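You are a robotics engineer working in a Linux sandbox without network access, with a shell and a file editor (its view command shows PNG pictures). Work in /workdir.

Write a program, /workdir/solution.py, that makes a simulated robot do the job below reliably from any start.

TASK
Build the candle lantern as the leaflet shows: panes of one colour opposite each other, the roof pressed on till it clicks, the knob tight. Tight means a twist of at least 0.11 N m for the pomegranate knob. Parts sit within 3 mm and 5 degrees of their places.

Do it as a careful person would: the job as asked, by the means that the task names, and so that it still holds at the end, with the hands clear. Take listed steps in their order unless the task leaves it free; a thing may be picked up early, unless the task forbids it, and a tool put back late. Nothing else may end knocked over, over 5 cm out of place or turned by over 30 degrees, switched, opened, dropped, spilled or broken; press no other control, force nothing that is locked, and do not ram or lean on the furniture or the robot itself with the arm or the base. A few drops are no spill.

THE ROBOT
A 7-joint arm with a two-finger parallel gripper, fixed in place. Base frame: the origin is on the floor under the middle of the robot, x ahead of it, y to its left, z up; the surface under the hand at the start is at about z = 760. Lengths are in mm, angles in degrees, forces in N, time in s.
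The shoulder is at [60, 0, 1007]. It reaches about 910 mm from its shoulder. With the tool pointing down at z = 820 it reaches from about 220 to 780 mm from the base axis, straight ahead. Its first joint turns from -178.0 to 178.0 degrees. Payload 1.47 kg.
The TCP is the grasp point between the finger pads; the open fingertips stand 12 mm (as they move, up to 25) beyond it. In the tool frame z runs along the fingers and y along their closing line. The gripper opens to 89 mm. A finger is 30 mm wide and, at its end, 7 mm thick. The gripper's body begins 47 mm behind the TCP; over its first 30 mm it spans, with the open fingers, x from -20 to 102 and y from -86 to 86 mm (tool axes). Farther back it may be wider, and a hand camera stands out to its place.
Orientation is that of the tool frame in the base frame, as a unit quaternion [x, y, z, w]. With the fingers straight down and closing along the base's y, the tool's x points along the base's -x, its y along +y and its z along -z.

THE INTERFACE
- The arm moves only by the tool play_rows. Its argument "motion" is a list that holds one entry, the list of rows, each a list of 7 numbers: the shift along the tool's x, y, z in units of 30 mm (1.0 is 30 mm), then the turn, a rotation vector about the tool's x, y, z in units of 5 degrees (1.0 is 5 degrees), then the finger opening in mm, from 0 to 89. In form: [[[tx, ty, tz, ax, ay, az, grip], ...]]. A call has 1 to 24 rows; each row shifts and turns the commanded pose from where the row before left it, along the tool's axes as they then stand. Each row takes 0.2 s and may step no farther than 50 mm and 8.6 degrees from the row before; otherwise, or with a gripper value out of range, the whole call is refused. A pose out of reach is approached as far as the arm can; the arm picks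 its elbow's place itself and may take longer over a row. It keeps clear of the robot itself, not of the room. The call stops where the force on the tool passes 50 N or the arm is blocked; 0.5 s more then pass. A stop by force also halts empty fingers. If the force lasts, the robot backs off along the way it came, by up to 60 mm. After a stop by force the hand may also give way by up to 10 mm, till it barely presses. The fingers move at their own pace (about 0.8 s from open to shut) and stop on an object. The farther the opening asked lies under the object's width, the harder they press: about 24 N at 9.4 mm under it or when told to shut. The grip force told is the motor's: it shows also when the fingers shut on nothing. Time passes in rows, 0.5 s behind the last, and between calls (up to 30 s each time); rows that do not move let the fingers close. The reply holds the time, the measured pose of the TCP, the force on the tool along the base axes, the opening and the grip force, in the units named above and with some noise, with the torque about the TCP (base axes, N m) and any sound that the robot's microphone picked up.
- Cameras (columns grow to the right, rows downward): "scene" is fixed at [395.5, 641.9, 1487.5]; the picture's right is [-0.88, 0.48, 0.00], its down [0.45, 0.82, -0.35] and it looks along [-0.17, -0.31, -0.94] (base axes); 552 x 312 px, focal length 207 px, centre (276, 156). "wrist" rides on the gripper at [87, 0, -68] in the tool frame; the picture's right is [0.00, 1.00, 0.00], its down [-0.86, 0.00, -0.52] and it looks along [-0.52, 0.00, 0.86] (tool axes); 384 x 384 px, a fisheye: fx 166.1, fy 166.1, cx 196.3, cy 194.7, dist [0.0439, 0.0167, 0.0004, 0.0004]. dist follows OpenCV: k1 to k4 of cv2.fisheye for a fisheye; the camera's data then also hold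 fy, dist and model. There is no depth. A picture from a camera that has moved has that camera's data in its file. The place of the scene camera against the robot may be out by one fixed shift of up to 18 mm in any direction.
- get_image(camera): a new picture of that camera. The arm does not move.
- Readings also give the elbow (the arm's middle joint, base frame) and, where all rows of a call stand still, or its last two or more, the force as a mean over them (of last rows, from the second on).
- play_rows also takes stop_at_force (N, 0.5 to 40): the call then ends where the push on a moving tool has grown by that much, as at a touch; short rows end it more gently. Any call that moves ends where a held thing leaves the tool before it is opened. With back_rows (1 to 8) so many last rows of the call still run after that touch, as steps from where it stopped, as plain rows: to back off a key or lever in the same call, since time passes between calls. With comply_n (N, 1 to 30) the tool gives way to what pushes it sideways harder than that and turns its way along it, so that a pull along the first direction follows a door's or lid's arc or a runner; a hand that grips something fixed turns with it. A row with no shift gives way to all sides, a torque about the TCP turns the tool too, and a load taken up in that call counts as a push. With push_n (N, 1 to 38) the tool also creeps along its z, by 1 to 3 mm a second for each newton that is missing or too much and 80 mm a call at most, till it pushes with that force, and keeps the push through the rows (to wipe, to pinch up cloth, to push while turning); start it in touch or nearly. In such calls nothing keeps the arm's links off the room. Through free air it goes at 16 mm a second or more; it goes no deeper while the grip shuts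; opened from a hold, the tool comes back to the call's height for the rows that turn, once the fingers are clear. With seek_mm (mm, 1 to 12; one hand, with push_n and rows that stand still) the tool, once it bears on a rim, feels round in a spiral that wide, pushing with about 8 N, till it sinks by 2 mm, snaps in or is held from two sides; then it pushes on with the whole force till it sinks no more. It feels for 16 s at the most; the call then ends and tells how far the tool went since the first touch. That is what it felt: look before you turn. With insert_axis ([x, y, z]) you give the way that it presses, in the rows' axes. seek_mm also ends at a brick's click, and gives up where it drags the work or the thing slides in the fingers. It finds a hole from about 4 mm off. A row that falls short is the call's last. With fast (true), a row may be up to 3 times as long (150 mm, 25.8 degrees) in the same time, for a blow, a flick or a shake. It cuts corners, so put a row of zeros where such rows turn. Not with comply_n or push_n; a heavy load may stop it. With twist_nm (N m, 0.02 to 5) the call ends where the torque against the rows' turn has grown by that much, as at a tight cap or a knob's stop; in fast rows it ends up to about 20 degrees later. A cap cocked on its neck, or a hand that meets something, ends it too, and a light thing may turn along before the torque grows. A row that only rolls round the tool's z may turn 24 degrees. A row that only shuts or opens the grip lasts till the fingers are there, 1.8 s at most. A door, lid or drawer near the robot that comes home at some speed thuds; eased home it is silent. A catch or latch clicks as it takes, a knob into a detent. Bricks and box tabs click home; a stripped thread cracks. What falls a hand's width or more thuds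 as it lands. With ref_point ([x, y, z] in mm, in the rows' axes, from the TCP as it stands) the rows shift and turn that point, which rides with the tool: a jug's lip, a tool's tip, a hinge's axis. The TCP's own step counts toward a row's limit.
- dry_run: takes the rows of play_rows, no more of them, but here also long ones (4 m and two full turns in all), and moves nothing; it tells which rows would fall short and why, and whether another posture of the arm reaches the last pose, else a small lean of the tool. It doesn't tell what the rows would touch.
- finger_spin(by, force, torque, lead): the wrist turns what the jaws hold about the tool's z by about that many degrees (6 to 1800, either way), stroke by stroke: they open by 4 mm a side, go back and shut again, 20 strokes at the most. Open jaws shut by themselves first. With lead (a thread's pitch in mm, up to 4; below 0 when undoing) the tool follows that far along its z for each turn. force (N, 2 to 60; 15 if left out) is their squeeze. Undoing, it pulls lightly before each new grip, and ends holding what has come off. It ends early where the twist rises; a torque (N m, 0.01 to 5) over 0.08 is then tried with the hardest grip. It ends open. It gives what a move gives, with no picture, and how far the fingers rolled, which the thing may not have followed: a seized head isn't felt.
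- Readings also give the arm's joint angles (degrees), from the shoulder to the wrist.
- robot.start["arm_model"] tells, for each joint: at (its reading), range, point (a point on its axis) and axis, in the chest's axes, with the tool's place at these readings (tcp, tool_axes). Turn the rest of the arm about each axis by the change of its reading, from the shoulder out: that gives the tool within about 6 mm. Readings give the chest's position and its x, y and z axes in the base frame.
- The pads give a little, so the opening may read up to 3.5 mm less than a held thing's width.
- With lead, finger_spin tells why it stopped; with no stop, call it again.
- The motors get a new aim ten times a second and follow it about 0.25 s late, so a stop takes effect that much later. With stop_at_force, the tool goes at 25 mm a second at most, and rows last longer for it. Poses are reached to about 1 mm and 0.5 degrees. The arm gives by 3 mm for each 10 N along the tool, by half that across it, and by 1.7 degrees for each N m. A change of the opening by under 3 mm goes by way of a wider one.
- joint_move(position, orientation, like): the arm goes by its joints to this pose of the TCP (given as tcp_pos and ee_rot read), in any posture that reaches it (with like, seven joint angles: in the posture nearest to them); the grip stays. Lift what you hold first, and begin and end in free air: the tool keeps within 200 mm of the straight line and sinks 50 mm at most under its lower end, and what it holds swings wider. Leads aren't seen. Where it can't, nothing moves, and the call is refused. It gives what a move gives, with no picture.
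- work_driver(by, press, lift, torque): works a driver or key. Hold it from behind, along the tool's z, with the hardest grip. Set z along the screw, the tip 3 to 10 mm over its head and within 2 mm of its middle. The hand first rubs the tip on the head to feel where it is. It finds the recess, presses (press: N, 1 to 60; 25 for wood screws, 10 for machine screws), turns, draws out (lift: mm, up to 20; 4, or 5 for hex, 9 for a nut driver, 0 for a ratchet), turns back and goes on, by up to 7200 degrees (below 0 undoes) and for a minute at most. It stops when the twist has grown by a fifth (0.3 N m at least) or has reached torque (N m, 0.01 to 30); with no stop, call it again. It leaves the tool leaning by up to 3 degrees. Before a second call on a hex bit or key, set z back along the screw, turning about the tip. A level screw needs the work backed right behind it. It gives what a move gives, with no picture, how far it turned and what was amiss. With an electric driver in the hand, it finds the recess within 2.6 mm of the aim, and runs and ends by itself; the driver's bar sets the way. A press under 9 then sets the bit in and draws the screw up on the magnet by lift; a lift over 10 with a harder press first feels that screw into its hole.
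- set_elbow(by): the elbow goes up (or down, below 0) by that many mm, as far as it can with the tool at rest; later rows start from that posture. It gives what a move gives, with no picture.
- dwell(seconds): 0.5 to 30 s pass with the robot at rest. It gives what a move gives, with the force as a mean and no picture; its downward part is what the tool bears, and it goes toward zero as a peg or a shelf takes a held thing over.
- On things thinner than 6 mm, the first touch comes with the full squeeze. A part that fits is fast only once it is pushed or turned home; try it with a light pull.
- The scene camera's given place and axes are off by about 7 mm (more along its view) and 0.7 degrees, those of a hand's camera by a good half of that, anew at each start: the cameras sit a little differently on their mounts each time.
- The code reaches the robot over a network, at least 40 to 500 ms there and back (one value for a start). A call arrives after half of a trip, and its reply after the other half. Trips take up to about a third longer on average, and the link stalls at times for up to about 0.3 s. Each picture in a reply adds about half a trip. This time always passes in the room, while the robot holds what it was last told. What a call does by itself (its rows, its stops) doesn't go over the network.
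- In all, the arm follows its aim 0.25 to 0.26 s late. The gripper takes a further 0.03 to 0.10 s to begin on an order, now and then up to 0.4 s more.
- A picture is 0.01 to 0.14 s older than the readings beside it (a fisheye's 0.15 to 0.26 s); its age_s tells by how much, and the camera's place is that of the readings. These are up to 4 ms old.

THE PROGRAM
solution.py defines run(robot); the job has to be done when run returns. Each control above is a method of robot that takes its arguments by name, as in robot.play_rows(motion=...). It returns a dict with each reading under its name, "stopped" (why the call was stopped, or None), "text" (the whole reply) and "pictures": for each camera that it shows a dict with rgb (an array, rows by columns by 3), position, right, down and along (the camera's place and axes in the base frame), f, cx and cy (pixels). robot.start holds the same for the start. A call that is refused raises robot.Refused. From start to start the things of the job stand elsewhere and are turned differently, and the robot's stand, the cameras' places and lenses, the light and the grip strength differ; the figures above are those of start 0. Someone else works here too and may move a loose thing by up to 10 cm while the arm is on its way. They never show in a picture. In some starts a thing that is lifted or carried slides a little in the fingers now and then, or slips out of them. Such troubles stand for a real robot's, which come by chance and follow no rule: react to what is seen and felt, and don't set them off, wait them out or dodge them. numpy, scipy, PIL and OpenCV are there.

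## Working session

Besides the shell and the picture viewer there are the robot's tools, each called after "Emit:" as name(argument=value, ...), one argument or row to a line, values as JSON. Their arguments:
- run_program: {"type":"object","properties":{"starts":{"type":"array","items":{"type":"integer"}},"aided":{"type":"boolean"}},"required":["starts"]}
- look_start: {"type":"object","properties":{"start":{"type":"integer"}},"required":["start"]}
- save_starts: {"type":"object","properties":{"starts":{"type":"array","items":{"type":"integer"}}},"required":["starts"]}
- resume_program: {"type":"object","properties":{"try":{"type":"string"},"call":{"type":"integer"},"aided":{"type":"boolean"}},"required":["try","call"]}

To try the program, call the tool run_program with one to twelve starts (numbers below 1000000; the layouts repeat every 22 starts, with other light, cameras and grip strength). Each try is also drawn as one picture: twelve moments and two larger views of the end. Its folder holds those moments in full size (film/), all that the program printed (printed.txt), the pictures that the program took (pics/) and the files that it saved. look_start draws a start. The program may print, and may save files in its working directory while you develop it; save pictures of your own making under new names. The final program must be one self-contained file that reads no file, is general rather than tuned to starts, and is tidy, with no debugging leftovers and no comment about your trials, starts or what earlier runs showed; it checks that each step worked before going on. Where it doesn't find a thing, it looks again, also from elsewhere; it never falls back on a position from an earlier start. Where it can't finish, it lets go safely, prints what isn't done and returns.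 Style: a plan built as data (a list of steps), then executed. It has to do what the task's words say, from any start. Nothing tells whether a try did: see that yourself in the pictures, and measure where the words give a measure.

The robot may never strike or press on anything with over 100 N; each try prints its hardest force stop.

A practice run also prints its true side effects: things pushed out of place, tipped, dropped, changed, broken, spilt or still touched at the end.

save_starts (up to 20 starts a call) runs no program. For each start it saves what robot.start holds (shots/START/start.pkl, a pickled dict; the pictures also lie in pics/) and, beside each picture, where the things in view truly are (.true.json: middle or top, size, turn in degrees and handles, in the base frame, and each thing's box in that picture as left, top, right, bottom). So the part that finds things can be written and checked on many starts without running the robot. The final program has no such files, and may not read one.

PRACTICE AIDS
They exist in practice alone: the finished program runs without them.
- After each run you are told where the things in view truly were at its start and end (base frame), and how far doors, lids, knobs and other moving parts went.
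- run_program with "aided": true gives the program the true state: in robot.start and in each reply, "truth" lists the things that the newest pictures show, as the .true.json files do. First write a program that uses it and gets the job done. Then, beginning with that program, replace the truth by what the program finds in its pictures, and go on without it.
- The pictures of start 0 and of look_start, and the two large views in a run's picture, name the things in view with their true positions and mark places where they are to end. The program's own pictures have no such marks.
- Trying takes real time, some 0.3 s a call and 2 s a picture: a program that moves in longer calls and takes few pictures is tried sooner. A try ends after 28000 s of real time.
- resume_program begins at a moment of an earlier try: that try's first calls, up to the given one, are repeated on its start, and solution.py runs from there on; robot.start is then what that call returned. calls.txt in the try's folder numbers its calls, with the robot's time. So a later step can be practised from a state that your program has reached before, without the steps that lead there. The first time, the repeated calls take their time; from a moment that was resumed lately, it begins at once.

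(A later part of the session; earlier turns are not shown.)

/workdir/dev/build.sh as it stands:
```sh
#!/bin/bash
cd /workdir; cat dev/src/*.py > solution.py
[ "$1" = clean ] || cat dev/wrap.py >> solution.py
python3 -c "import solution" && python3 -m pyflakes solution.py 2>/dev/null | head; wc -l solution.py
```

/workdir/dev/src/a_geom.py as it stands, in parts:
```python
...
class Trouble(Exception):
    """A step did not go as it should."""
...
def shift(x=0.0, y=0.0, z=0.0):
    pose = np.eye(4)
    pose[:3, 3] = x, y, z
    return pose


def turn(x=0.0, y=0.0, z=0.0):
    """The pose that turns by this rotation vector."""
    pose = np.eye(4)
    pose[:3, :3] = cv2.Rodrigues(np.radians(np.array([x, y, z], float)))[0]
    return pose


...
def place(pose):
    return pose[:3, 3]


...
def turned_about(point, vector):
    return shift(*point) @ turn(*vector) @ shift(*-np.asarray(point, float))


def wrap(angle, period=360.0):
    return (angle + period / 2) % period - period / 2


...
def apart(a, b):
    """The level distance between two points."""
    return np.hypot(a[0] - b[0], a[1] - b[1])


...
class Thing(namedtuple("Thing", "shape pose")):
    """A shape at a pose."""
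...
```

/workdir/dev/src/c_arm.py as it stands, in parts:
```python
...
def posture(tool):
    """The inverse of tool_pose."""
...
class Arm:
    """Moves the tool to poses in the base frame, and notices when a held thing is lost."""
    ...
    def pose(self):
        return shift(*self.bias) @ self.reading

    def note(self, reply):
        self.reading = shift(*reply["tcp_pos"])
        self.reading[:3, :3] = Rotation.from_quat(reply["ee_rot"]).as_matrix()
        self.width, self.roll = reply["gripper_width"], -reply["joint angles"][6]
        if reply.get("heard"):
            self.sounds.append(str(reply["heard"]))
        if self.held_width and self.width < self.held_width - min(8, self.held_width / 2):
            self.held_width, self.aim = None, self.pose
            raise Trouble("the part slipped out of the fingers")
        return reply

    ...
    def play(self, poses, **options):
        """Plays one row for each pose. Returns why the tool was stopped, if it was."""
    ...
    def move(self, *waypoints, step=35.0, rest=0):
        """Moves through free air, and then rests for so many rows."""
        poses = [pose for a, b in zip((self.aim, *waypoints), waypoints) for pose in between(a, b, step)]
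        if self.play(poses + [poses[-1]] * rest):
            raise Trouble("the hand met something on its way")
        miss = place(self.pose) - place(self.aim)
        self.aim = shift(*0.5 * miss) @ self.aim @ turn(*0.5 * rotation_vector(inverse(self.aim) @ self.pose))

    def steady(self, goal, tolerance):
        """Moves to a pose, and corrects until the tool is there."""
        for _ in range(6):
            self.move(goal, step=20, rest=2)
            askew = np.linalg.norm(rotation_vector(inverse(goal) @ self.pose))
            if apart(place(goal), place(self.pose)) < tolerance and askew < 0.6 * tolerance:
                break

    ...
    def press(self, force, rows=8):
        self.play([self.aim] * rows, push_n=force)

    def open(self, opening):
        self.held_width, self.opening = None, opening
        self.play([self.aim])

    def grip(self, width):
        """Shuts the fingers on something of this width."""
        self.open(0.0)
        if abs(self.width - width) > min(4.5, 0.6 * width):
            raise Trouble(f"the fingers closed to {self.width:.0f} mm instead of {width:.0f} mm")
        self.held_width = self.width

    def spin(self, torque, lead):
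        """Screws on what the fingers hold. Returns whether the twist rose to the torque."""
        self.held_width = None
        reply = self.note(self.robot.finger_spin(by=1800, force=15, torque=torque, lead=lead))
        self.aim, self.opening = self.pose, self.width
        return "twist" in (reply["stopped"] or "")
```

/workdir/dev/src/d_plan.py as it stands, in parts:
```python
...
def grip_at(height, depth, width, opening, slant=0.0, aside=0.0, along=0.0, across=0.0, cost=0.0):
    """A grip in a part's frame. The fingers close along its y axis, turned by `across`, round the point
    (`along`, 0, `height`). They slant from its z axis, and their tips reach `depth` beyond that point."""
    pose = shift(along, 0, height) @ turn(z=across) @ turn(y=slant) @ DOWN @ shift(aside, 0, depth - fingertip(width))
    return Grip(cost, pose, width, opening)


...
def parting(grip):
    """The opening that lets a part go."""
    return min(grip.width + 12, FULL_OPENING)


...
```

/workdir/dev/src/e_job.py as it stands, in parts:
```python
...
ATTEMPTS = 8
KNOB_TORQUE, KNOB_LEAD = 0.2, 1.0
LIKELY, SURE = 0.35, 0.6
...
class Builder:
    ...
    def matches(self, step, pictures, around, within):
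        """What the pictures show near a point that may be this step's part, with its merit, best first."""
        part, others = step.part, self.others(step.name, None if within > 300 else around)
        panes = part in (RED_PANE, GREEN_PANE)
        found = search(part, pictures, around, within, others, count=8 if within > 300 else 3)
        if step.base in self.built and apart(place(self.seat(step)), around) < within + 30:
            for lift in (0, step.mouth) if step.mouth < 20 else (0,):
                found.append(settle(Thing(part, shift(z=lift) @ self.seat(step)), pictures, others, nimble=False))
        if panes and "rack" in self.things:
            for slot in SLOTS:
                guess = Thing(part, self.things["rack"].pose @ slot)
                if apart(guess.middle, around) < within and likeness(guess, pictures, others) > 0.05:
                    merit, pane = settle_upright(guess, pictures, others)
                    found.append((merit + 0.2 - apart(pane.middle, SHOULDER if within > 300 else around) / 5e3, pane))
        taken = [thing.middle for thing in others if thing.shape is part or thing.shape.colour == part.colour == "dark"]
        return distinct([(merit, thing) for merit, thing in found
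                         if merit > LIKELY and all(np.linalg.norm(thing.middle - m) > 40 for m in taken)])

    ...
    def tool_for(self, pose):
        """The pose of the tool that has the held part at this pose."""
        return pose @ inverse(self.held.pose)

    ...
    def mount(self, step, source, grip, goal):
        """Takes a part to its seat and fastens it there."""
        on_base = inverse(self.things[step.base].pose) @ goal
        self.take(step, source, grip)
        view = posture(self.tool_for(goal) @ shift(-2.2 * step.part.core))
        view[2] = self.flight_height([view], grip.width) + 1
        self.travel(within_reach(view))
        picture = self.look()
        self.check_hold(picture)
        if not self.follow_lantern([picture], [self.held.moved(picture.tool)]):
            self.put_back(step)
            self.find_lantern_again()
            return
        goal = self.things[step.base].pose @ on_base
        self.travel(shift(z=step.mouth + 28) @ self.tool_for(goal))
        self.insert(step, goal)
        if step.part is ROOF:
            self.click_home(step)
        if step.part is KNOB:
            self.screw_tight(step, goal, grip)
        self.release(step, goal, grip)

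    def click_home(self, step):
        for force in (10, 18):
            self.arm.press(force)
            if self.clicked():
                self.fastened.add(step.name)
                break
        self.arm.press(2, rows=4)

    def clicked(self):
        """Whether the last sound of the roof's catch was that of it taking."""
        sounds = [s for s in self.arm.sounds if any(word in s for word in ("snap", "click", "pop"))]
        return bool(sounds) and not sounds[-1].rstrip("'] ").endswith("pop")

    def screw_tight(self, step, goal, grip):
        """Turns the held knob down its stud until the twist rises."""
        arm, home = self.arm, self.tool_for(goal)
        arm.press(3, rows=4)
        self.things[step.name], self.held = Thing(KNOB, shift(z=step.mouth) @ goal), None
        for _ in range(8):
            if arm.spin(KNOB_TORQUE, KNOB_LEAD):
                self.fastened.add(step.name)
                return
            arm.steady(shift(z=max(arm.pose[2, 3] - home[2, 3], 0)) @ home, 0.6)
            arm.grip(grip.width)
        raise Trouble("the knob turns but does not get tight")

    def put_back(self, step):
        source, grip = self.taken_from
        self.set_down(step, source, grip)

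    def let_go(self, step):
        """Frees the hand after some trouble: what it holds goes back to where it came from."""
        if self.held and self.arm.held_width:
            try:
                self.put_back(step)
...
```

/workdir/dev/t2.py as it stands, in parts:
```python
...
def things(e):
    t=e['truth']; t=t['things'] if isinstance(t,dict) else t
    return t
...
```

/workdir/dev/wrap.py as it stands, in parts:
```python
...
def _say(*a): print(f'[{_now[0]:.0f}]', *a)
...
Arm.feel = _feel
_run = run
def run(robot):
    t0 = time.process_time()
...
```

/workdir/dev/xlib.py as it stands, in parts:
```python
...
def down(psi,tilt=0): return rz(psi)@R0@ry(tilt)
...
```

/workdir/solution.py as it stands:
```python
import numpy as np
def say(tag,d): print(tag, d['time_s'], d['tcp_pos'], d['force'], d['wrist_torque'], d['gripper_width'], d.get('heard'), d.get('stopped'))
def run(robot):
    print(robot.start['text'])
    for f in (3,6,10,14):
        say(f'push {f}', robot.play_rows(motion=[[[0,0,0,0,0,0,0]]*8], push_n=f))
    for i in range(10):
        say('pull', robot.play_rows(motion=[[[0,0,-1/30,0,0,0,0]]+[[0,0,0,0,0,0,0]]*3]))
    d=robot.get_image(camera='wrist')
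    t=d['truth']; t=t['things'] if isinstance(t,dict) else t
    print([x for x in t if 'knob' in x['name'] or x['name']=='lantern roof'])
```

Emit:
resume_program(
  try="016_start0",
  call=281,
  aided=true,
)

```text
start 0: the program ran to its end; ended at 563 s after 15 calls; force stops 0; side effects: lantern roof is still touched; picture: runs/017_start0/film.png
truly, at the start (base frame, mm): lantern frame middle [372.0, 486.0, 819.0], turned -136.0 degrees; lantern candle middle [368.0, 326.0, 786.0], turned -156.0 degrees; red glass pane middle [103.0, 552.0, 821.0], turned -53.0 degrees; green glass pane middle [149.0, 587.0, 821.0], turned -53.0 degrees; red glass pane middle [242.0, 657.0, 821.0], turned -53.0 degrees; green glass pane middle [196.0, 622.0, 821.0], turned -53.0 degrees; lantern roof middle [571.0, 130.0, 802.0], turned -38.0 degrees; pomegranate knob middle [328.0, 256.0, 780.0], turned 146.0 degrees; glass pane board middle [173.0, 604.0, 773.0], turned -53.0 degrees
truly, at the end (base frame, mm): lantern frame middle [372.0, 486.0, 819.0], turned -136.0 degrees; green glass pane middle [406.0, 519.0, 826.0], turned -45.0 degrees; lantern roof middle [372.0, 486.0, 903.0], turned -45.0 degrees; glass pane board middle [172.0, 604.0, 773.0], turned -53.0 degrees; lantern roof board middle [542.0, 243.0, 764.0], turned -41.0 degrees; lantern leaflet middle [714.0, 502.0, 893.0], turned -45.0 degrees; glass measuring jug middle [514.0, 827.0, 809.0], turned -87.0 degrees
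time_s: 537.0
tcp_pos: [371.8, 484.7, 960.5]
ee_rot: [0.87, 0.494, -0.002, 0.002]
force: [0.7, -0.4, 1.3]
mean force: [-0.15, 0.3, 2.02]
wrist_torque: [0.03, 0.06, 0.03]
gripper_width: 0.0
grip_force: 19.9
joint angles: [43.3, 21.9, 17.1, 90.4, -6.9, 69.0, 2.5]
elbow: [161.8, 117.4, 1260.3]
chest position: [-0.0, -0.0, 1007.0]
chest axes: [[1.0, 0.0, 0.0], [0.0, 1.0, 0.0], [0.0, 0.0, 1.0]]
fingers rolled: 0.0
strokes: 0
stopped: the jaws are shut, and hold nothing
push 3 539.4 [371.8, 484.7, 960.5] [-0.5, -1.3, 3.8] [0.01, 0.01, -0.01] 0.0 None None
push 6 541.7 [371.8, 484.8, 960.5] [-1.3, -2.3, 7.5] [-0.04, 0.06, 0.0] 0.0 None None
push 10 544.0 [371.8, 484.8, 960.5] [-1.6, -4.3, 9.2] [-0.04, 0.1, 0.01] 0.0 None None
push 14 546.4 [371.8, 484.8, 960.4] [-2.1, -5.2, 14.2] [-0.1, 0.09, 0.03] 0.0 None None
pull 548.0 [371.8, 484.8, 960.4] [-3.0, -4.0, 12.5] [-0.08, 0.07, 0.03] 0.0 None None
pull 549.5 [371.8, 484.9, 960.4] [-2.0, -3.7, 11.0] [-0.08, 0.08, -0.01] 0.0 None None
pull 551.1 [371.8, 484.9, 960.4] [-2.3, -3.9, 10.7] [-0.09, 0.07, 0.02] 0.0 None None
pull 552.7 [371.8, 484.9, 960.5] [-2.5, -3.7, 10.1] [-0.08, 0.06, 0.03] 0.0 None None
pull 554.3 [371.9, 485.0, 960.5] [-1.6, -3.0, 8.1] [-0.05, 0.07, -0.01] 0.0 None None
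pull 555.9 [371.9, 485.0, 960.5] [-1.1, -3.2, 7.6] [-0.04, 0.07, 0.0] 0.0 None None
pull 557.5 [371.9, 485.0, 960.5] [-1.1, -1.2, 6.1] [-0.01, 0.02, 0.0] 0.0 None None
pull 559.1 [371.9, 485.1, 960.5] [-0.8, -0.8, 3.7] [0.0, 0.03, 0.04] 0.0 None None
pull 560.7 [371.9, 485.1, 960.5] [0.0, 0.6, 2.6] [0.02, 0.0, 0.03] 0.0 None None
pull 562.3 [371.9, 485.0, 960.5] [-0.4, -0.1, 0.7] [0.04, 0.04, 0.03] 0.0 None None
[{'name': 'lantern roof', 'centre': [372.0, 486.0, 903.0], 'size': [120.0, 120.0, 66.0], 'yaw': -45.0, 'tilt': 0, 'foot_top_z': [870.0, 936.0]}, {'name': 'pomegranate knob', 'centre': [279.0, 330.0, 780.0], 'size': [30.0, 30.0, 40.0], 'yaw': 147.0, 'tilt': 0, 'foot_top_z': [760.0, 800.0]}]
```

```bash
cd /workdir && python3 - <<'E'
import re
p='dev/src/c_arm.py'; s=open(p).read()
old=s[s.index('    def spin(self, torque, lead):'):]
new='''    def screw(self, axis, angle, push, torque):
        """Turns the tool clockwise round an upright axis, pressing down. Returns whether the twist rose."""
        poses = [turned_about(axis, (0, 0, -a)) @ self.aim for a in range(8, angle + 1, 8)]
        return bool(self.play(poses, push_n=push, twist_nm=torque))
'''
s=s.replace(old,new)
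s=s.replace('''reply["gripper_width"], -reply["joint angles"][6]
''','''reply["gripper_width"], -reply["joint angles"][6]
        self.twist = reply["wrist_torque"][2]
''')
open(p,'w').write(s)
p='dev/src/e_job.py'; s=open(p).read()
old=s[s.index('    def screw_tight('):s.index('    def put_back(')]
new='''    def screw_tight(self, step, goal, grip):
        """Turns the held knob down its stud, stroke by stroke, until the twist rises."""
        arm = self.arm
        regrip = goal @ grip_at(KNOB_WAIST, 9, KNOB_WIDTH, 0).pose
        for stroke in range(STROKES):
            arm.press(KNOB_PUSH, rows=4)
            tight = arm.screw(place(goal), STROKE, KNOB_PUSH, KNOB_TORQUE)
            if not self.clicked():
                self.click_home(step)
            elif tight and arm.twist > 0.8 * KNOB_TORQUE:
                self.fastened.add(step.name)
                return
            self.things[step.name], self.held = Thing(KNOB, goal), None
            arm.open(parting(grip))
            start = shift(z=step.mouth * max(1 - stroke / 10, 0)) @ regrip
            arm.move(start @ turn(z=STROKE / 2), start)
            arm.steady(start, 0.5)
            arm.grip(grip.width)
        raise Trouble("the knob turns but does not get tight")

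'''
s=s.replace(old,new)
s=s.replace('KNOB_TORQUE, KNOB_LEAD = 0.2, 1.0','KNOB_PUSH, KNOB_TORQUE, STROKE, STROKES = 4, 0.18, 192, 14')
s=s.replace('''        goal = self.things[step.base].pose @ on_base
''','''        goal = self.things[step.base].pose @ on_base
        if step.part is KNOB:
            goal = goal @ turn(z=STROKE / 2 - posture(self.tool_for(goal))[3])
''')
s=s.replace('''found.append((merit + 0.2 - apart(pane.middle, SHOULDER if within > 300 else around) / 5e3, pane))''',
'''nearness = apart(self.things["rack"].middle, around) - apart(pane.middle, around)
                    found.append((merit + 0.15 + nearness / 1000, pane))''')
s=s.replace('''    def click_home(self, step):
        for force in (10, 18):
            self.arm.press(force)
            if self.clicked():
                self.fastened.add(step.name)
                break''','''    def click_home(self):
        for force in (10, 18):
            self.arm.press(force)
            if self.clicked():
                self.fastened.add("roof")
                break''').replace('self.click_home(step)','self.click_home()')
open(p,'w').write(s)
p='dev/wrap.py'; s=open(p).read()
s=s.replace("_run = run\n","""_sc = Arm.screw
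def _screw(a, *k):
    z = a.pose[2, 3]; r = _sc(a, *k); _say('   screw', r, f'{z:.1f}', place(a.pose), a.twist, f'{a.roll:.0f}'); return r
Arm.screw = _screw
_run = run
""")
open(p,'w').write(s)
E
dev/build.sh; echo 'PLAN[:] = PLAN[5:]' >> solution.py
```

```text
1353 solution.py
```

Emit:
run_program(
  starts=[1,2],
  aided=true,
)

```text
start 1: the program ran to its end; ended at 488 s after 224 calls; force stops 0; side effects: none; picture: runs/018_start1/film.png
truly, at the start (base frame, mm): lantern frame middle [360.0, 464.0, 819.0], turned 113.0 degrees; lantern candle middle [353.0, 290.0, 786.0], turned -113.0 degrees; red glass pane middle [112.0, 543.0, 821.0], turned -49.0 degrees; green glass pane middle [156.0, 581.0, 821.0], turned -49.0 degrees; red glass pane middle [243.0, 658.0, 821.0], turned -49.0 degrees; green glass pane middle [200.0, 620.0, 821.0], turned -49.0 degrees; lantern roof middle [562.0, 304.0, 802.0], turned 116.0 degrees; pomegranate knob middle [210.0, 346.0, 780.0], turned 79.0 degrees; lantern roof board middle [559.0, 226.0, 764.0], turned -50.0 degrees; lantern leaflet middle [703.0, 516.0, 893.0], turned -48.0 degrees
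truly, at the end (base frame, mm): lantern frame middle [304.0, 400.0, 819.0], turned 123.0 degrees; lantern candle middle [353.0, 290.0, 786.0], turned -113.0 degrees; red glass pane middle [112.0, 543.0, 821.0], turned -49.0 degrees; green glass pane middle [156.0, 581.0, 821.0], turned -49.0 degrees; red glass pane middle [243.0, 658.0, 821.0], turned -49.0 degrees; green glass pane middle [200.0, 620.0, 821.0], turned -49.0 degrees; lantern roof middle [304.0, 400.0, 903.0], turned 123.0 degrees; pomegranate knob middle [530.0, 122.0, 789.0], turned -107.0 degrees; lantern roof board middle [559.0, 226.0, 764.0], turned -50.0 degrees; spoon rest middle [810.0, 216.0, 774.0], turned 39.0 degrees; sponge middle [781.0, -110.0, 776.0]
[67] calib 0.79 [302.8 399.4 819.9] y33.0 t0.1 (err [-1.2 -0.6  0.9] y123 t0) [-5.9  3.   5.3] [ 1.3 -0.8 -4.5]
[67] stock {'frame': (302, 399), 'rack': (176, 600), 'roof': (560, 303), 'knob': (210, 346)} ['rack', 'spare']
[102]  #11 roof 0.79 [561.2 303.2 802.1] y25.7 t0.2 (err [-0.8 -0.8  0.1] y116 t0); [0.42]
[127]  #12 hold [-0.6  0.5  0.5] [-0.2 -0.3 -0.3] err [-1.3 -0.9 -0. ] y123 t0)
[144]    heard snap [303.9, 399.8, 935.8]
[160]  #14 roof 0.84 [302.8 399.5 904. ] y32.7 t0.1 (err [-1.2 -0.5  1. ] y123 t0); []
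roof: in place
[172]  #16 knob 0.84 [210.  346.5 782.9] y9.3 t0.0 (err [-0.   0.5  2.9] y79 t0); []
[193]    touch [-0.6 -0.5  5.5] 6
knob: the fingers met something above the knob
[209]  #18 knob 0.83 [209.8 346.3 782.1] y0.6 t0.0 (err [-0.2  0.3  2.1] y79 t0); []
[229]    touch [-0.  -0.4  6.4] 6
knob: the fingers met something above the knob
[245]  #20 knob 0.81 [209.7 346.2 782.6] y11.5 t0.0 (err [-0.3  0.2  2.6] y79 t0); []
[264]    touch [ 1.3 -0.3  6.1] 6
knob: the fingers met something above the knob
[281]  #22 knob 0.83 [209.9 346.5 782.1] y14.2 t0.0 (err [-0.1  0.5  2.1] y79 t0); []
[300]    touch [-0.6  1.   6. ] 6
knob: the fingers met something above the knob
[317]  #24 knob 0.81 [209.6 346.2 781.8] y-0.5 t0.1 (err [-0.4  0.2  1.8] y79 t0); []
[339]    touch [-0.7 -0.5  5. ] 6
knob: the fingers met something above the knob
[356]  #26 knob 0.82 [209.5 346.3 781.7] y1.3 t0.0 (err [-0.5  0.3  1.7] y79 t0); []
[375]    touch [1.2 1.2 7. ] 6
knob: the fingers met something above the knob
[392]  #28 knob 0.83 [209.7 346.4 781.6] y10.5 t0.1 (err [-0.3  0.4  1.6] y79 t0); []
[411]    touch [-0.4  0.4  6.5] 6
knob: the fingers met something above the knob
[427]  #30 knob 0.82 [209.6 346.4 781.3] y1.9 t0.1 (err [-0.4  0.4  1.3] y79 t0); []
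[427]   no way
[427]   way [375.8  66.9 794.8 130.   -7.6   6.4] [486.1  14.5 803.2  -4.    0.7 -10. ] [ 2.3  0.  33.5] 30.0
[473]  #31 hold [ 1.   0.1 -0. ] [-0.   0.2  0. ] err [-0.2 -0.1  1.1] y-107 t0)
[481]    touch [1.1 0.6 7.1] 2.5
Stopped: the knob could not be fitted. Not done: knob.
[488] cpu 53

start 2: the program ran to its end; ended at 940 s after 547 calls; force stops 0; side effects: none; picture: runs/018_start2/film.png
truly, at the start (base frame, mm): lantern frame middle [278.0, 380.0, 819.0], turned -178.0 degrees; lantern candle middle [425.0, 340.0, 786.0], turned 102.0 degrees; red glass pane middle [80.0, 545.0, 821.0], turned -46.0 degrees; green glass pane middle [122.0, 585.0, 821.0], turned -46.0 degrees; red glass pane middle [205.0, 666.0, 821.0], turned -46.0 degrees; green glass pane middle [164.0, 626.0, 821.0], turned -46.0 degrees; lantern roof middle [491.0, 197.0, 802.0], turned -49.0 degrees; pomegranate knob middle [322.0, 241.0, 780.0], turned -158.0 degrees; glass pane board middle [143.0, 606.0, 773.0], turned -46.0 degrees
truly, at the end (base frame, mm): lantern frame middle [278.0, 380.0, 819.0], turned -178.0 degrees; lantern candle middle [425.0, 340.0, 786.0], turned 102.0 degrees; red glass pane middle [80.0, 545.0, 821.0], turned -46.0 degrees; green glass pane middle [122.0, 585.0, 821.0], turned -46.0 degrees; red glass pane middle [205.0, 666.0, 821.0], turned -46.0 degrees; green glass pane middle [164.0, 626.0, 821.0], turned -46.0 degrees; lantern roof middle [278.0, 380.0, 904.0], turned 3.0 degrees; pomegranate knob middle [278.0, 380.0, 950.0], turned -89.0 degrees; glass pane board middle [143.0, 606.0, 773.0], turned -46.0 degrees; lantern roof board middle [484.0, 216.0, 764.0], turned -45.0 degrees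; lantern leaflet middle [643.0, 502.0, 893.0], turned -45.0 degrees
[480]    screw True 964.6 [279.3 379.7 964.5] -0.14 92
[505]    stopped stopped in row 3: the torque grew by the amount asked; the commanded pose is now the measu [278.5, 379.3, 965.2] 29.6
[505]    screw True 965.3 [279.2 379.6 965.1] -0.13 93
knob: the knob turns but does not get tight
[538]  #19 knob 0.84 [278.3 380.7 949.7] y94.8 t0.2 (err [0.3 0.7 0.7] y-89 t0); []
[558]  #20 hold [0.3 0.1 0.1] [ 0. -1.  0.] err [0.8 0.3 0.6] y-121 t0)
[558]  #20 lantern False [0. 0. 0.]
[562]  #21 hold [ 1.1 -0.  -0.5] [0.  0.2 0. ] err [0.5 1.7 1.1] y-89 t1)
[570]    touch [0.1 0.9 7.9] 2.5
[600]  #27 knob 0.84 [278.3 380.4 950.4] y84.4 t0.1 (err [0.3 0.4 0.4] y-89 t0); []
[617]  #28 hold [ 0.4  0.1 -0.2] [ 0.  -0.6 -0. ] err [1.1 0.3 0. ] y-82 t0)
[617]  #28 lantern False [0. 0. 0.]
[620]  #29 hold [ 0.2  0.  -0.4] [ 0.  -0.6  0. ] err [1.5 1.2 0.6] y-90 t1)
[626]    touch [-0.3 -0.4  7.1] 2.5
[656]  #35 knob 0.87 [278.2 380.5 950.2] y95.8 t0.3 (err [1.2 0.5 0.2] y-90 t0); []
[673]  #36 hold [ 0.1  0.1 -0.5] [ 0.  -0.9  0. ] err [0.4 1.1 0.8] y-93 t1)
[673]  #36 lantern False [0. 0. 0.]
[676]  #37 hold [ 0.1  0.1 -0.4] [ 0.  -0.7  0. ] err [1.5 1.4 0.2] y-89 t1)
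[682]    touch [-0.   0.4  7.1] 2.5
[714]  #43 knob 0.83 [277.9 380.7 950.9] y-5.6 t0.9 (err [0.9 0.7 0.9] y-89 t0); []
[730]  #44 hold [0.2 0.3 0.1] [ 0.1 -0.4  0. ] err [0.7 1.3 0.5] y-82 t2)
[730]  #44 lantern False [0. 0. 0.]
[733]  #45 hold [ 0.3  0.  -0.2] [ 0.  -0.1  0. ] err [1.8 0.6 0.6] y-90 t1)
[740]    touch [0.9 0.3 6.7] 2.5
[771]  #51 knob 0.82 [278.4 380.7 950.8] y4.1 t1.3 (err [0.4 0.7 0.8] y-90 t0); []
[789]  #52 hold [-0.3  0.   0.3] [ 0.  -1.1 -0. ] err [0.7 0.3 0.3] y-91 t1)
[789]  #52 lantern False [0. 0. 0.]
[791]  #53 hold [-0.2  0.1 -0.3] [ 0.  -1.1 -0. ] err [0.8 1.4 0.2] y-89 t2)
[803]    touch [-0.3 -0.6  6.7] 2.5
[835]  #59 knob 0.82 [278.5 380.1 950.4] y95.5 t1.4 (err [0.5 0.1 0.4] y-89 t0); []
[852]  #60 hold [ 0.3  0.2 -0.3] [ 0.1 -0.2  0. ] err [1.4 1.  0.7] y-92 t2)
[852]  #60 lantern False [0. 0. 0.]
[854]  #61 hold [ 0.2  0.2 -0.2] [ 0.1 -0.3  0. ] err [1.5 0.9 0.3] y-89 t1)
[860]    touch [1.2 0.2 6.9] 2.5
[891]  #67 knob 0.83 [278.9 380.4 950.6] y84.8 t1.0 (err [0.9 0.4 0.6] y-89 t0); []
[908]  #68 hold [0.2 0.2 0. ] [ 0.1 -0.5  0. ] err [0.8 0.8 0.9] y-81 t2)
[908]  #68 lantern False [0. 0. 0.]
[910]  #69 hold [ 0.3 -0.1 -0.3] [ 0.1 -0.1 -0. ] err [0.8 0.6 0.8] y-89 t1)
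[916]    touch [0.9 0.5 6.9] 2.5
Stopped: the knob could not be fitted. Not done: knob.
[940] cpu 69
```

```bash
cd /workdir; tail -n 50 runs/01[89]_*/printed.txt | cut -c1-220
```

```text
==> runs/018_start1/printed.txt <==
[67] calib 0.79 [302.8 399.4 819.9] y33.0 t0.1 (err [-1.2 -0.6  0.9] y123 t0) [-5.9  3.   5.3] [ 1.3 -0.8 -4.5]
[67] stock {'frame': (302, 399), 'rack': (176, 600), 'roof': (560, 303), 'knob': (210, 346)} ['rack', 'spare']
[102]  #11 roof 0.79 [561.2 303.2 802.1] y25.7 t0.2 (err [-0.8 -0.8  0.1] y116 t0); [0.42]
[127]  #12 hold [-0.6  0.5  0.5] [-0.2 -0.3 -0.3] err [-1.3 -0.9 -0. ] y123 t0)
[144]    heard snap [303.9, 399.8, 935.8]
[160]  #14 roof 0.84 [302.8 399.5 904. ] y32.7 t0.1 (err [-1.2 -0.5  1. ] y123 t0); []
roof: in place
[172]  #16 knob 0.84 [210.  346.5 782.9] y9.3 t0.0 (err [-0.   0.5  2.9] y79 t0); []
[193]    touch [-0.6 -0.5  5.5] 6
knob: the fingers met something above the knob
[209]  #18 knob 0.83 [209.8 346.3 782.1] y0.6 t0.0 (err [-0.2  0.3  2.1] y79 t0); []
[229]    touch [-0.  -0.4  6.4] 6
knob: the fingers met something above the knob
[245]  #20 knob 0.81 [209.7 346.2 782.6] y11.5 t0.0 (err [-0.3  0.2  2.6] y79 t0); []
[264]    touch [ 1.3 -0.3  6.1] 6
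knob: the fingers met something above the knob
[281]  #22 knob 0.83 [209.9 346.5 782.1] y14.2 t0.0 (err [-0.1  0.5  2.1] y79 t0); []
[300]    touch [-0.6  1.   6. ] 6
knob: the fingers met something above the knob
[317]  #24 knob 0.81 [209.6 346.2 781.8] y-0.5 t0.1 (err [-0.4  0.2  1.8] y79 t0); []
[339]    touch [-0.7 -0.5  5. ] 6
knob: the fingers met something above the knob
[356]  #26 knob 0.82 [209.5 346.3 781.7] y1.3 t0.0 (err [-0.5  0.3  1.7] y79 t0); []
[375]    touch [1.2 1.2 7. ] 6
knob: the fingers met something above the knob
[392]  #28 knob 0.83 [209.7 346.4 781.6] y10.5 t0.1 (err [-0.3  0.4  1.6] y79 t0); []
[411]    touch [-0.4  0.4  6.5] 6
knob: the fingers met something above the knob
[427]  #30 knob 0.82 [209.6 346.4 781.3] y1.9 t0.1 (err [-0.4  0.4  1.3] y79 t0); []
[427]   no way
[427]   way [375.8  66.9 794.8 130.   -7.6   6.4] [486.1  14.5 803.2  -4.    0.7 -10. ] [ 2.3  0.  33.5] 30.0
[473]  #31 hold [ 1.   0.1 -0. ] [-0.   0.2  0. ] err [-0.2 -0.1  1.1] y-107 t0)
[481]    touch [1.1 0.6 7.1] 2.5
Stopped: the knob could not be fitted. Not done: knob.
[488] cpu 53

==> runs/018_start2/printed.txt <==
[364]    screw False 967.7 [278.  380.5 967.2] 0.02 -94
[388]    screw False 967.6 [278.  380.9 966.9] 0.0 -93
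[415]    stopped stopped in row 22: the torque grew by the amount asked; the commanded pose is now the meas [278.3, 379.8, 966.2] 29.7
[415]    screw True 966.6 [279.  380.1 966.1] -0.11 -70
[439]    stopped stopped in row 3: the torque grew by the amount asked; the commanded pose is now the measu [277.1, 380.1, 965.5] 29.5
[439]    screw True 965.6 [277.8 380.4 965.4] -0.13 91
[460]    stopped stopped in row 2: the torque grew by the amount asked; the commanded pose is now the measu [278.5, 379.5, 966.0] 29.5
[460]    screw True 966.0 [279.2 379.8 965.9] -0.08 94
[480]    stopped stopped in row 3: the torque grew by the amount asked; the commanded pose is now the measu [278.6, 379.4, 964.6] 30.0
[480]    screw True 964.6 [279.3 379.7 964.5] -0.14 92
[505]    stopped stopped in row 3: the torque grew by the amount asked; the commanded pose is now the measu [278.5, 379.3, 965.2] 29.6
[505]    screw True 965.3 [279.2 379.6 965.1] -0.13 93
knob: the knob turns but does not get tight
[538]  #19 knob 0.84 [278.3 380.7 949.7] y94.8 t0.2 (err [0.3 0.7 0.7] y-89 t0); []
[558]  #20 hold [0.3 0.1 0.1] [ 0. -1.  0.] err [0.8 0.3 0.6] y-121 t0)
[558]  #20 lantern False [0. 0. 0.]
[562]  #21 hold [ 1.1 -0.  -0.5] [0.  0.2 0. ] err [0.5 1.7 1.1] y-89 t1)
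[570]    touch [0.1 0.9 7.9] 2.5
[600]  #27 knob 0.84 [278.3 380.4 950.4] y84.4 t0.1 (err [0.3 0.4 0.4] y-89 t0); []
[617]  #28 hold [ 0.4  0.1 -0.2] [ 0.  -0.6 -0. ] err [1.1 0.3 0. ] y-82 t0)
[617]  #28 lantern False [0. 0. 0.]
[620]  #29 hold [ 0.2  0.  -0.4] [ 0.  -0.6  0. ] err [1.5 1.2 0.6] y-90 t1)
[626]    touch [-0.3 -0.4  7.1] 2.5
[656]  #35 knob 0.87 [278.2 380.5 950.2] y95.8 t0.3 (err [1.2 0.5 0.2] y-90 t0); []
[673]  #36 hold [ 0.1  0.1 -0.5] [ 0.  -0.9  0. ] err [0.4 1.1 0.8] y-93 t1)
[673]  #36 lantern False [0. 0. 0.]
[676]  #37 hold [ 0.1  0.1 -0.4] [ 0.  -0.7  0. ] err [1.5 1.4 0.2] y-89 t1)
[682]    touch [-0.   0.4  7.1] 2.5
[714]  #43 knob 0.83 [277.9 380.7 950.9] y-5.6 t0.9 (err [0.9 0.7 0.9] y-89 t0); []
[730]  #44 hold [0.2 0.3 0.1] [ 0.1 -0.4  0. ] err [0.7 1.3 0.5] y-82 t2)
[730]  #44 lantern False [0. 0. 0.]
[733]  #45 hold [ 0.3  0.  -0.2] [ 0.  -0.1  0. ] err [1.8 0.6 0.6] y-90 t1)
[740]    touch [0.9 0.3 6.7] 2.5
[771]  #51 knob 0.82 [278.4 380.7 950.8] y4.1 t1.3 (err [0.4 0.7 0.8] y-90 t0); []
[789]  #52 hold [-0.3  0.   0.3] [ 0.  -1.1 -0. ] err [0.7 0.3 0.3] y-91 t1)
[789]  #52 lantern False [0. 0. 0.]
[791]  #53 hold [-0.2  0.1 -0.3] [ 0.  -1.1 -0. ] err [0.8 1.4 0.2] y-89 t2)
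[803]    touch [-0.3 -0.6  6.7] 2.5
[835]  #59 knob 0.82 [278.5 380.1 950.4] y95.5 t1.4 (err [0.5 0.1 0.4] y-89 t0); []
[852]  #60 hold [ 0.3  0.2 -0.3] [ 0.1 -0.2  0. ] err [1.4 1.  0.7] y-92 t2)
[852]  #60 lantern False [0. 0. 0.]
[854]  #61 hold [ 0.2  0.2 -0.2] [ 0.1 -0.3  0. ] err [1.5 0.9 0.3] y-89 t1)
[860]    touch [1.2 0.2 6.9] 2.5
[891]  #67 knob 0.83 [278.9 380.4 950.6] y84.8 t1.0 (err [0.9 0.4 0.6] y-89 t0); []
[908]  #68 hold [0.2 0.2 0. ] [ 0.1 -0.5  0. ] err [0.8 0.8 0.9] y-81 t2)
[908]  #68 lantern False [0. 0. 0.]
[910]  #69 hold [ 0.3 -0.1 -0.3] [ 0.1 -0.1 -0. ] err [0.8 0.6 0.8] y-89 t1)
[916]    touch [0.9 0.5 6.9] 2.5
Stopped: the knob could not be fitted. Not done: knob.
[940] cpu 69
```

View /workdir/runs/018_start1/film.png

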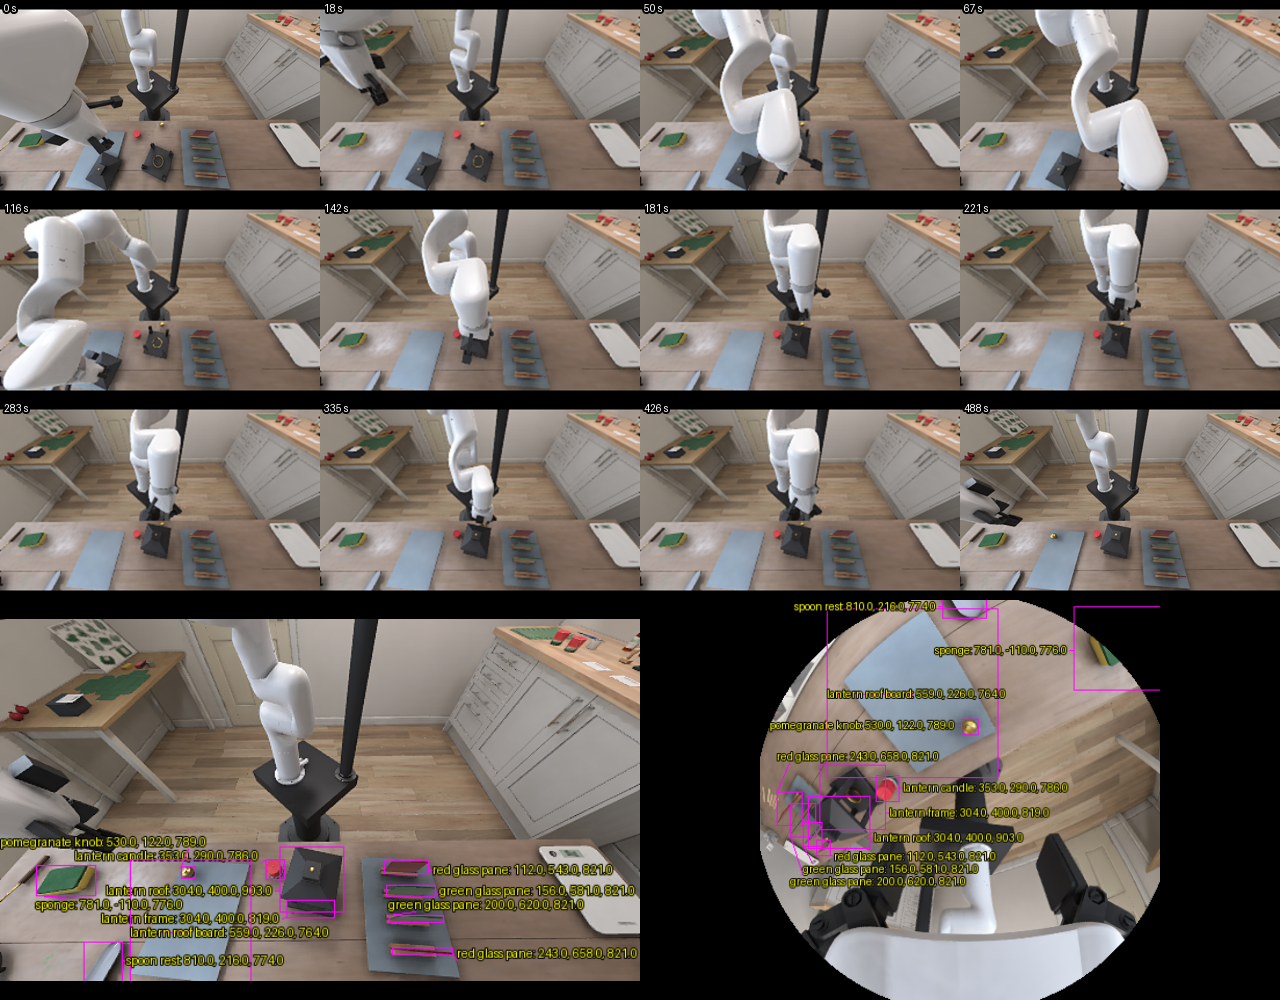

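```bash
cd /workdir && head -30 runs/018_start2/printed.txt | cut -c1-200; ls -la --time-style=full-iso runs/018_start*/ | head -30; ls runs/018_start1/film
```

```text
[55] calib 0.86 [277.9 380.3 819.3] y92.2 t0.0 (err [-0.1  0.3  0.3] y-178 t0) [-1.  -3.5  9.5] [-5.6  3.5 -0.7]
[55] stock {'frame': (277, 380), 'rack': (143, 606), 'roof': (490, 198), 'knob': (322, 242)} ['rack', 'spare']
[86]  #11 roof 0.80 [491.2 197.5 801.5] y41.3 t0.1 (err [ 0.2  0.5 -0.5] y-49 t0); []
[106]  #12 hold [-0.3  0.   0.7] [0.1 0.1 0.1] err [ 0.8 -0.3 -1.3] y2 t0)
[121]    heard snap [277.4, 380.6, 934.8]
[135]  #14 roof 0.89 [278.4 380.2 902.9] y92.2 t0.1 (err [ 0.4  0.2 -0.1] y2 t0); [0.46]
roof: in place
[146]  #16 knob 0.83 [322.5 241.7 781.6] y2.7 t0.0 (err [0.5 0.7 1.6] y-158 t0); []
[170]  #17 hold [ 1.5 -0.1  1.2] [ 0.2  0.6 -0. ] err [ 0.8  1.7 -0.1] y-84 t0)
[179]    heard pop [279.3, 379.1, 967.1]
[179]    touch [-0.  -0.2  8.5] 3
[186]    screw False 966.9 [278.7 380.7 965.8] -0.03 -96
[209]    screw False 971.6 [278.2 380.6 970.7] -0.01 -96
[238]    screw False 971.0 [278.5 380.3 970.1] 0.01 -95
[260]    screw False 970.3 [277.7 381.3 969.6] 0.04 -95
[283]    screw False 969.7 [279.  379.6 969. ] 0.04 -94
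[312]    screw False 969.0 [277.8 380.6 968.5] 0.01 -94
[335]    screw False 968.6 [278.5 381.  967.7] 0.01 -93
[364]    screw False 967.7 [278.  380.5 967.2] 0.02 -94
[388]    screw False 967.6 [278.  380.9 966.9] 0.0 -93
[415]    stopped stopped in row 22: the torque grew by the amount asked; the commanded pose is now the meas [278.3, 379.8, 966.2] 29.7
[415]    screw True 966.6 [279.  380.1 966.1] -0.11 -70
[439]    stopped stopped in row 3: the torque grew by the amount asked; the commanded pose is now the measu [277.1, 380.1, 965.5] 29.5
[439]    screw True 965.6 [277.8 380.4 965.4] -0.13 91
[460]    stopped stopped in row 2: the torque grew by the amount asked; the commanded pose is now the measu [278.5, 379.5, 966.0] 29.5
[460]    screw True 966.0 [279.2 379.8 965.9] -0.08 94
[480]    stopped stopped in row 3: the torque grew by the amount asked; the commanded pose is now the measu [278.6, 379.4, 964.6] 30.0
[480]    screw True 964.6 [279.3 379.7 964.5] -0.14 92
[505]    stopped stopped in row 3: the torque grew by the amount asked; the commanded pose is now the measu [278.5, 379.3, 965.2] 29.6
[505]    screw True 965.3 [279.2 379.6 965.1] -0.13 93
runs/018_start1/:
total 15412
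drwxr-xr-x  4 agent agent     4096 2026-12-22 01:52:59.895810793 +0000 .
drwxr-xr-x 25 agent agent     4096 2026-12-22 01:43:37.899810793 +0000 ..
-rw-r--r--  1 agent agent     4633 1970-01-01 00:00:00.000000000 +0000 calls.txt
drwxr-xr-x  2 agent agent     4096 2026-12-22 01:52:59.735810793 +0000 film
-rw-r--r--  1 agent agent  1452569 1970-01-01 00:00:00.000000000 +0000 film.png
-rw-r--r--  1 agent agent 14227492 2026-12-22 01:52:26.947810793 +0000 log.pkl
drwxr-xr-x  2 agent agent     4096 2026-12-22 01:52:09.186270032 +0000 pics
-rw-r--r--  1 agent agent     2093 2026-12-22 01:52:26.947810793 +0000 printed.txt
-rw-r--r--  1 agent agent    65725 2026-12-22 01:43:36.613898272 +0000 solution.py

runs/018_start2/:
total 33652
drwxr-xr-x  4 agent agent     4096 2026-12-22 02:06:21.519810793 +0000 .
drwxr-xr-x 25 agent agent     4096 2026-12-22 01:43:37.899810793 +0000 ..
-rw-r--r--  1 agent agent    11560 1970-01-01 00:00:00.000000000 +0000 calls.txt
drwxr-xr-x  2 agent agent     4096 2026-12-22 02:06:21.299810793 +0000 film
-rw-r--r--  1 agent agent  1445060 1970-01-01 00:00:00.000000000 +0000 film.png
-rw-r--r--  1 agent agent 32905101 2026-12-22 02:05:32.587810793 +0000 log.pkl
drwxr-xr-x  2 agent agent     4096 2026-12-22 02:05:30.981767925 +0000 pics
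-rw-r--r--  1 agent agent     4481 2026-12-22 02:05:32.587810793 +0000 printed.txt
-rw-r--r--  1 agent agent    65725 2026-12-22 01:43:37.909928886 +0000 solution.py
00_0s.png
01_18s.png
02_50s.png
03_67s.png
04_116s.png
05_142s.png
06_181s.png
07_221s.png
08_283s.png
09_335s.png
10_426s.png
11_488s.png
```

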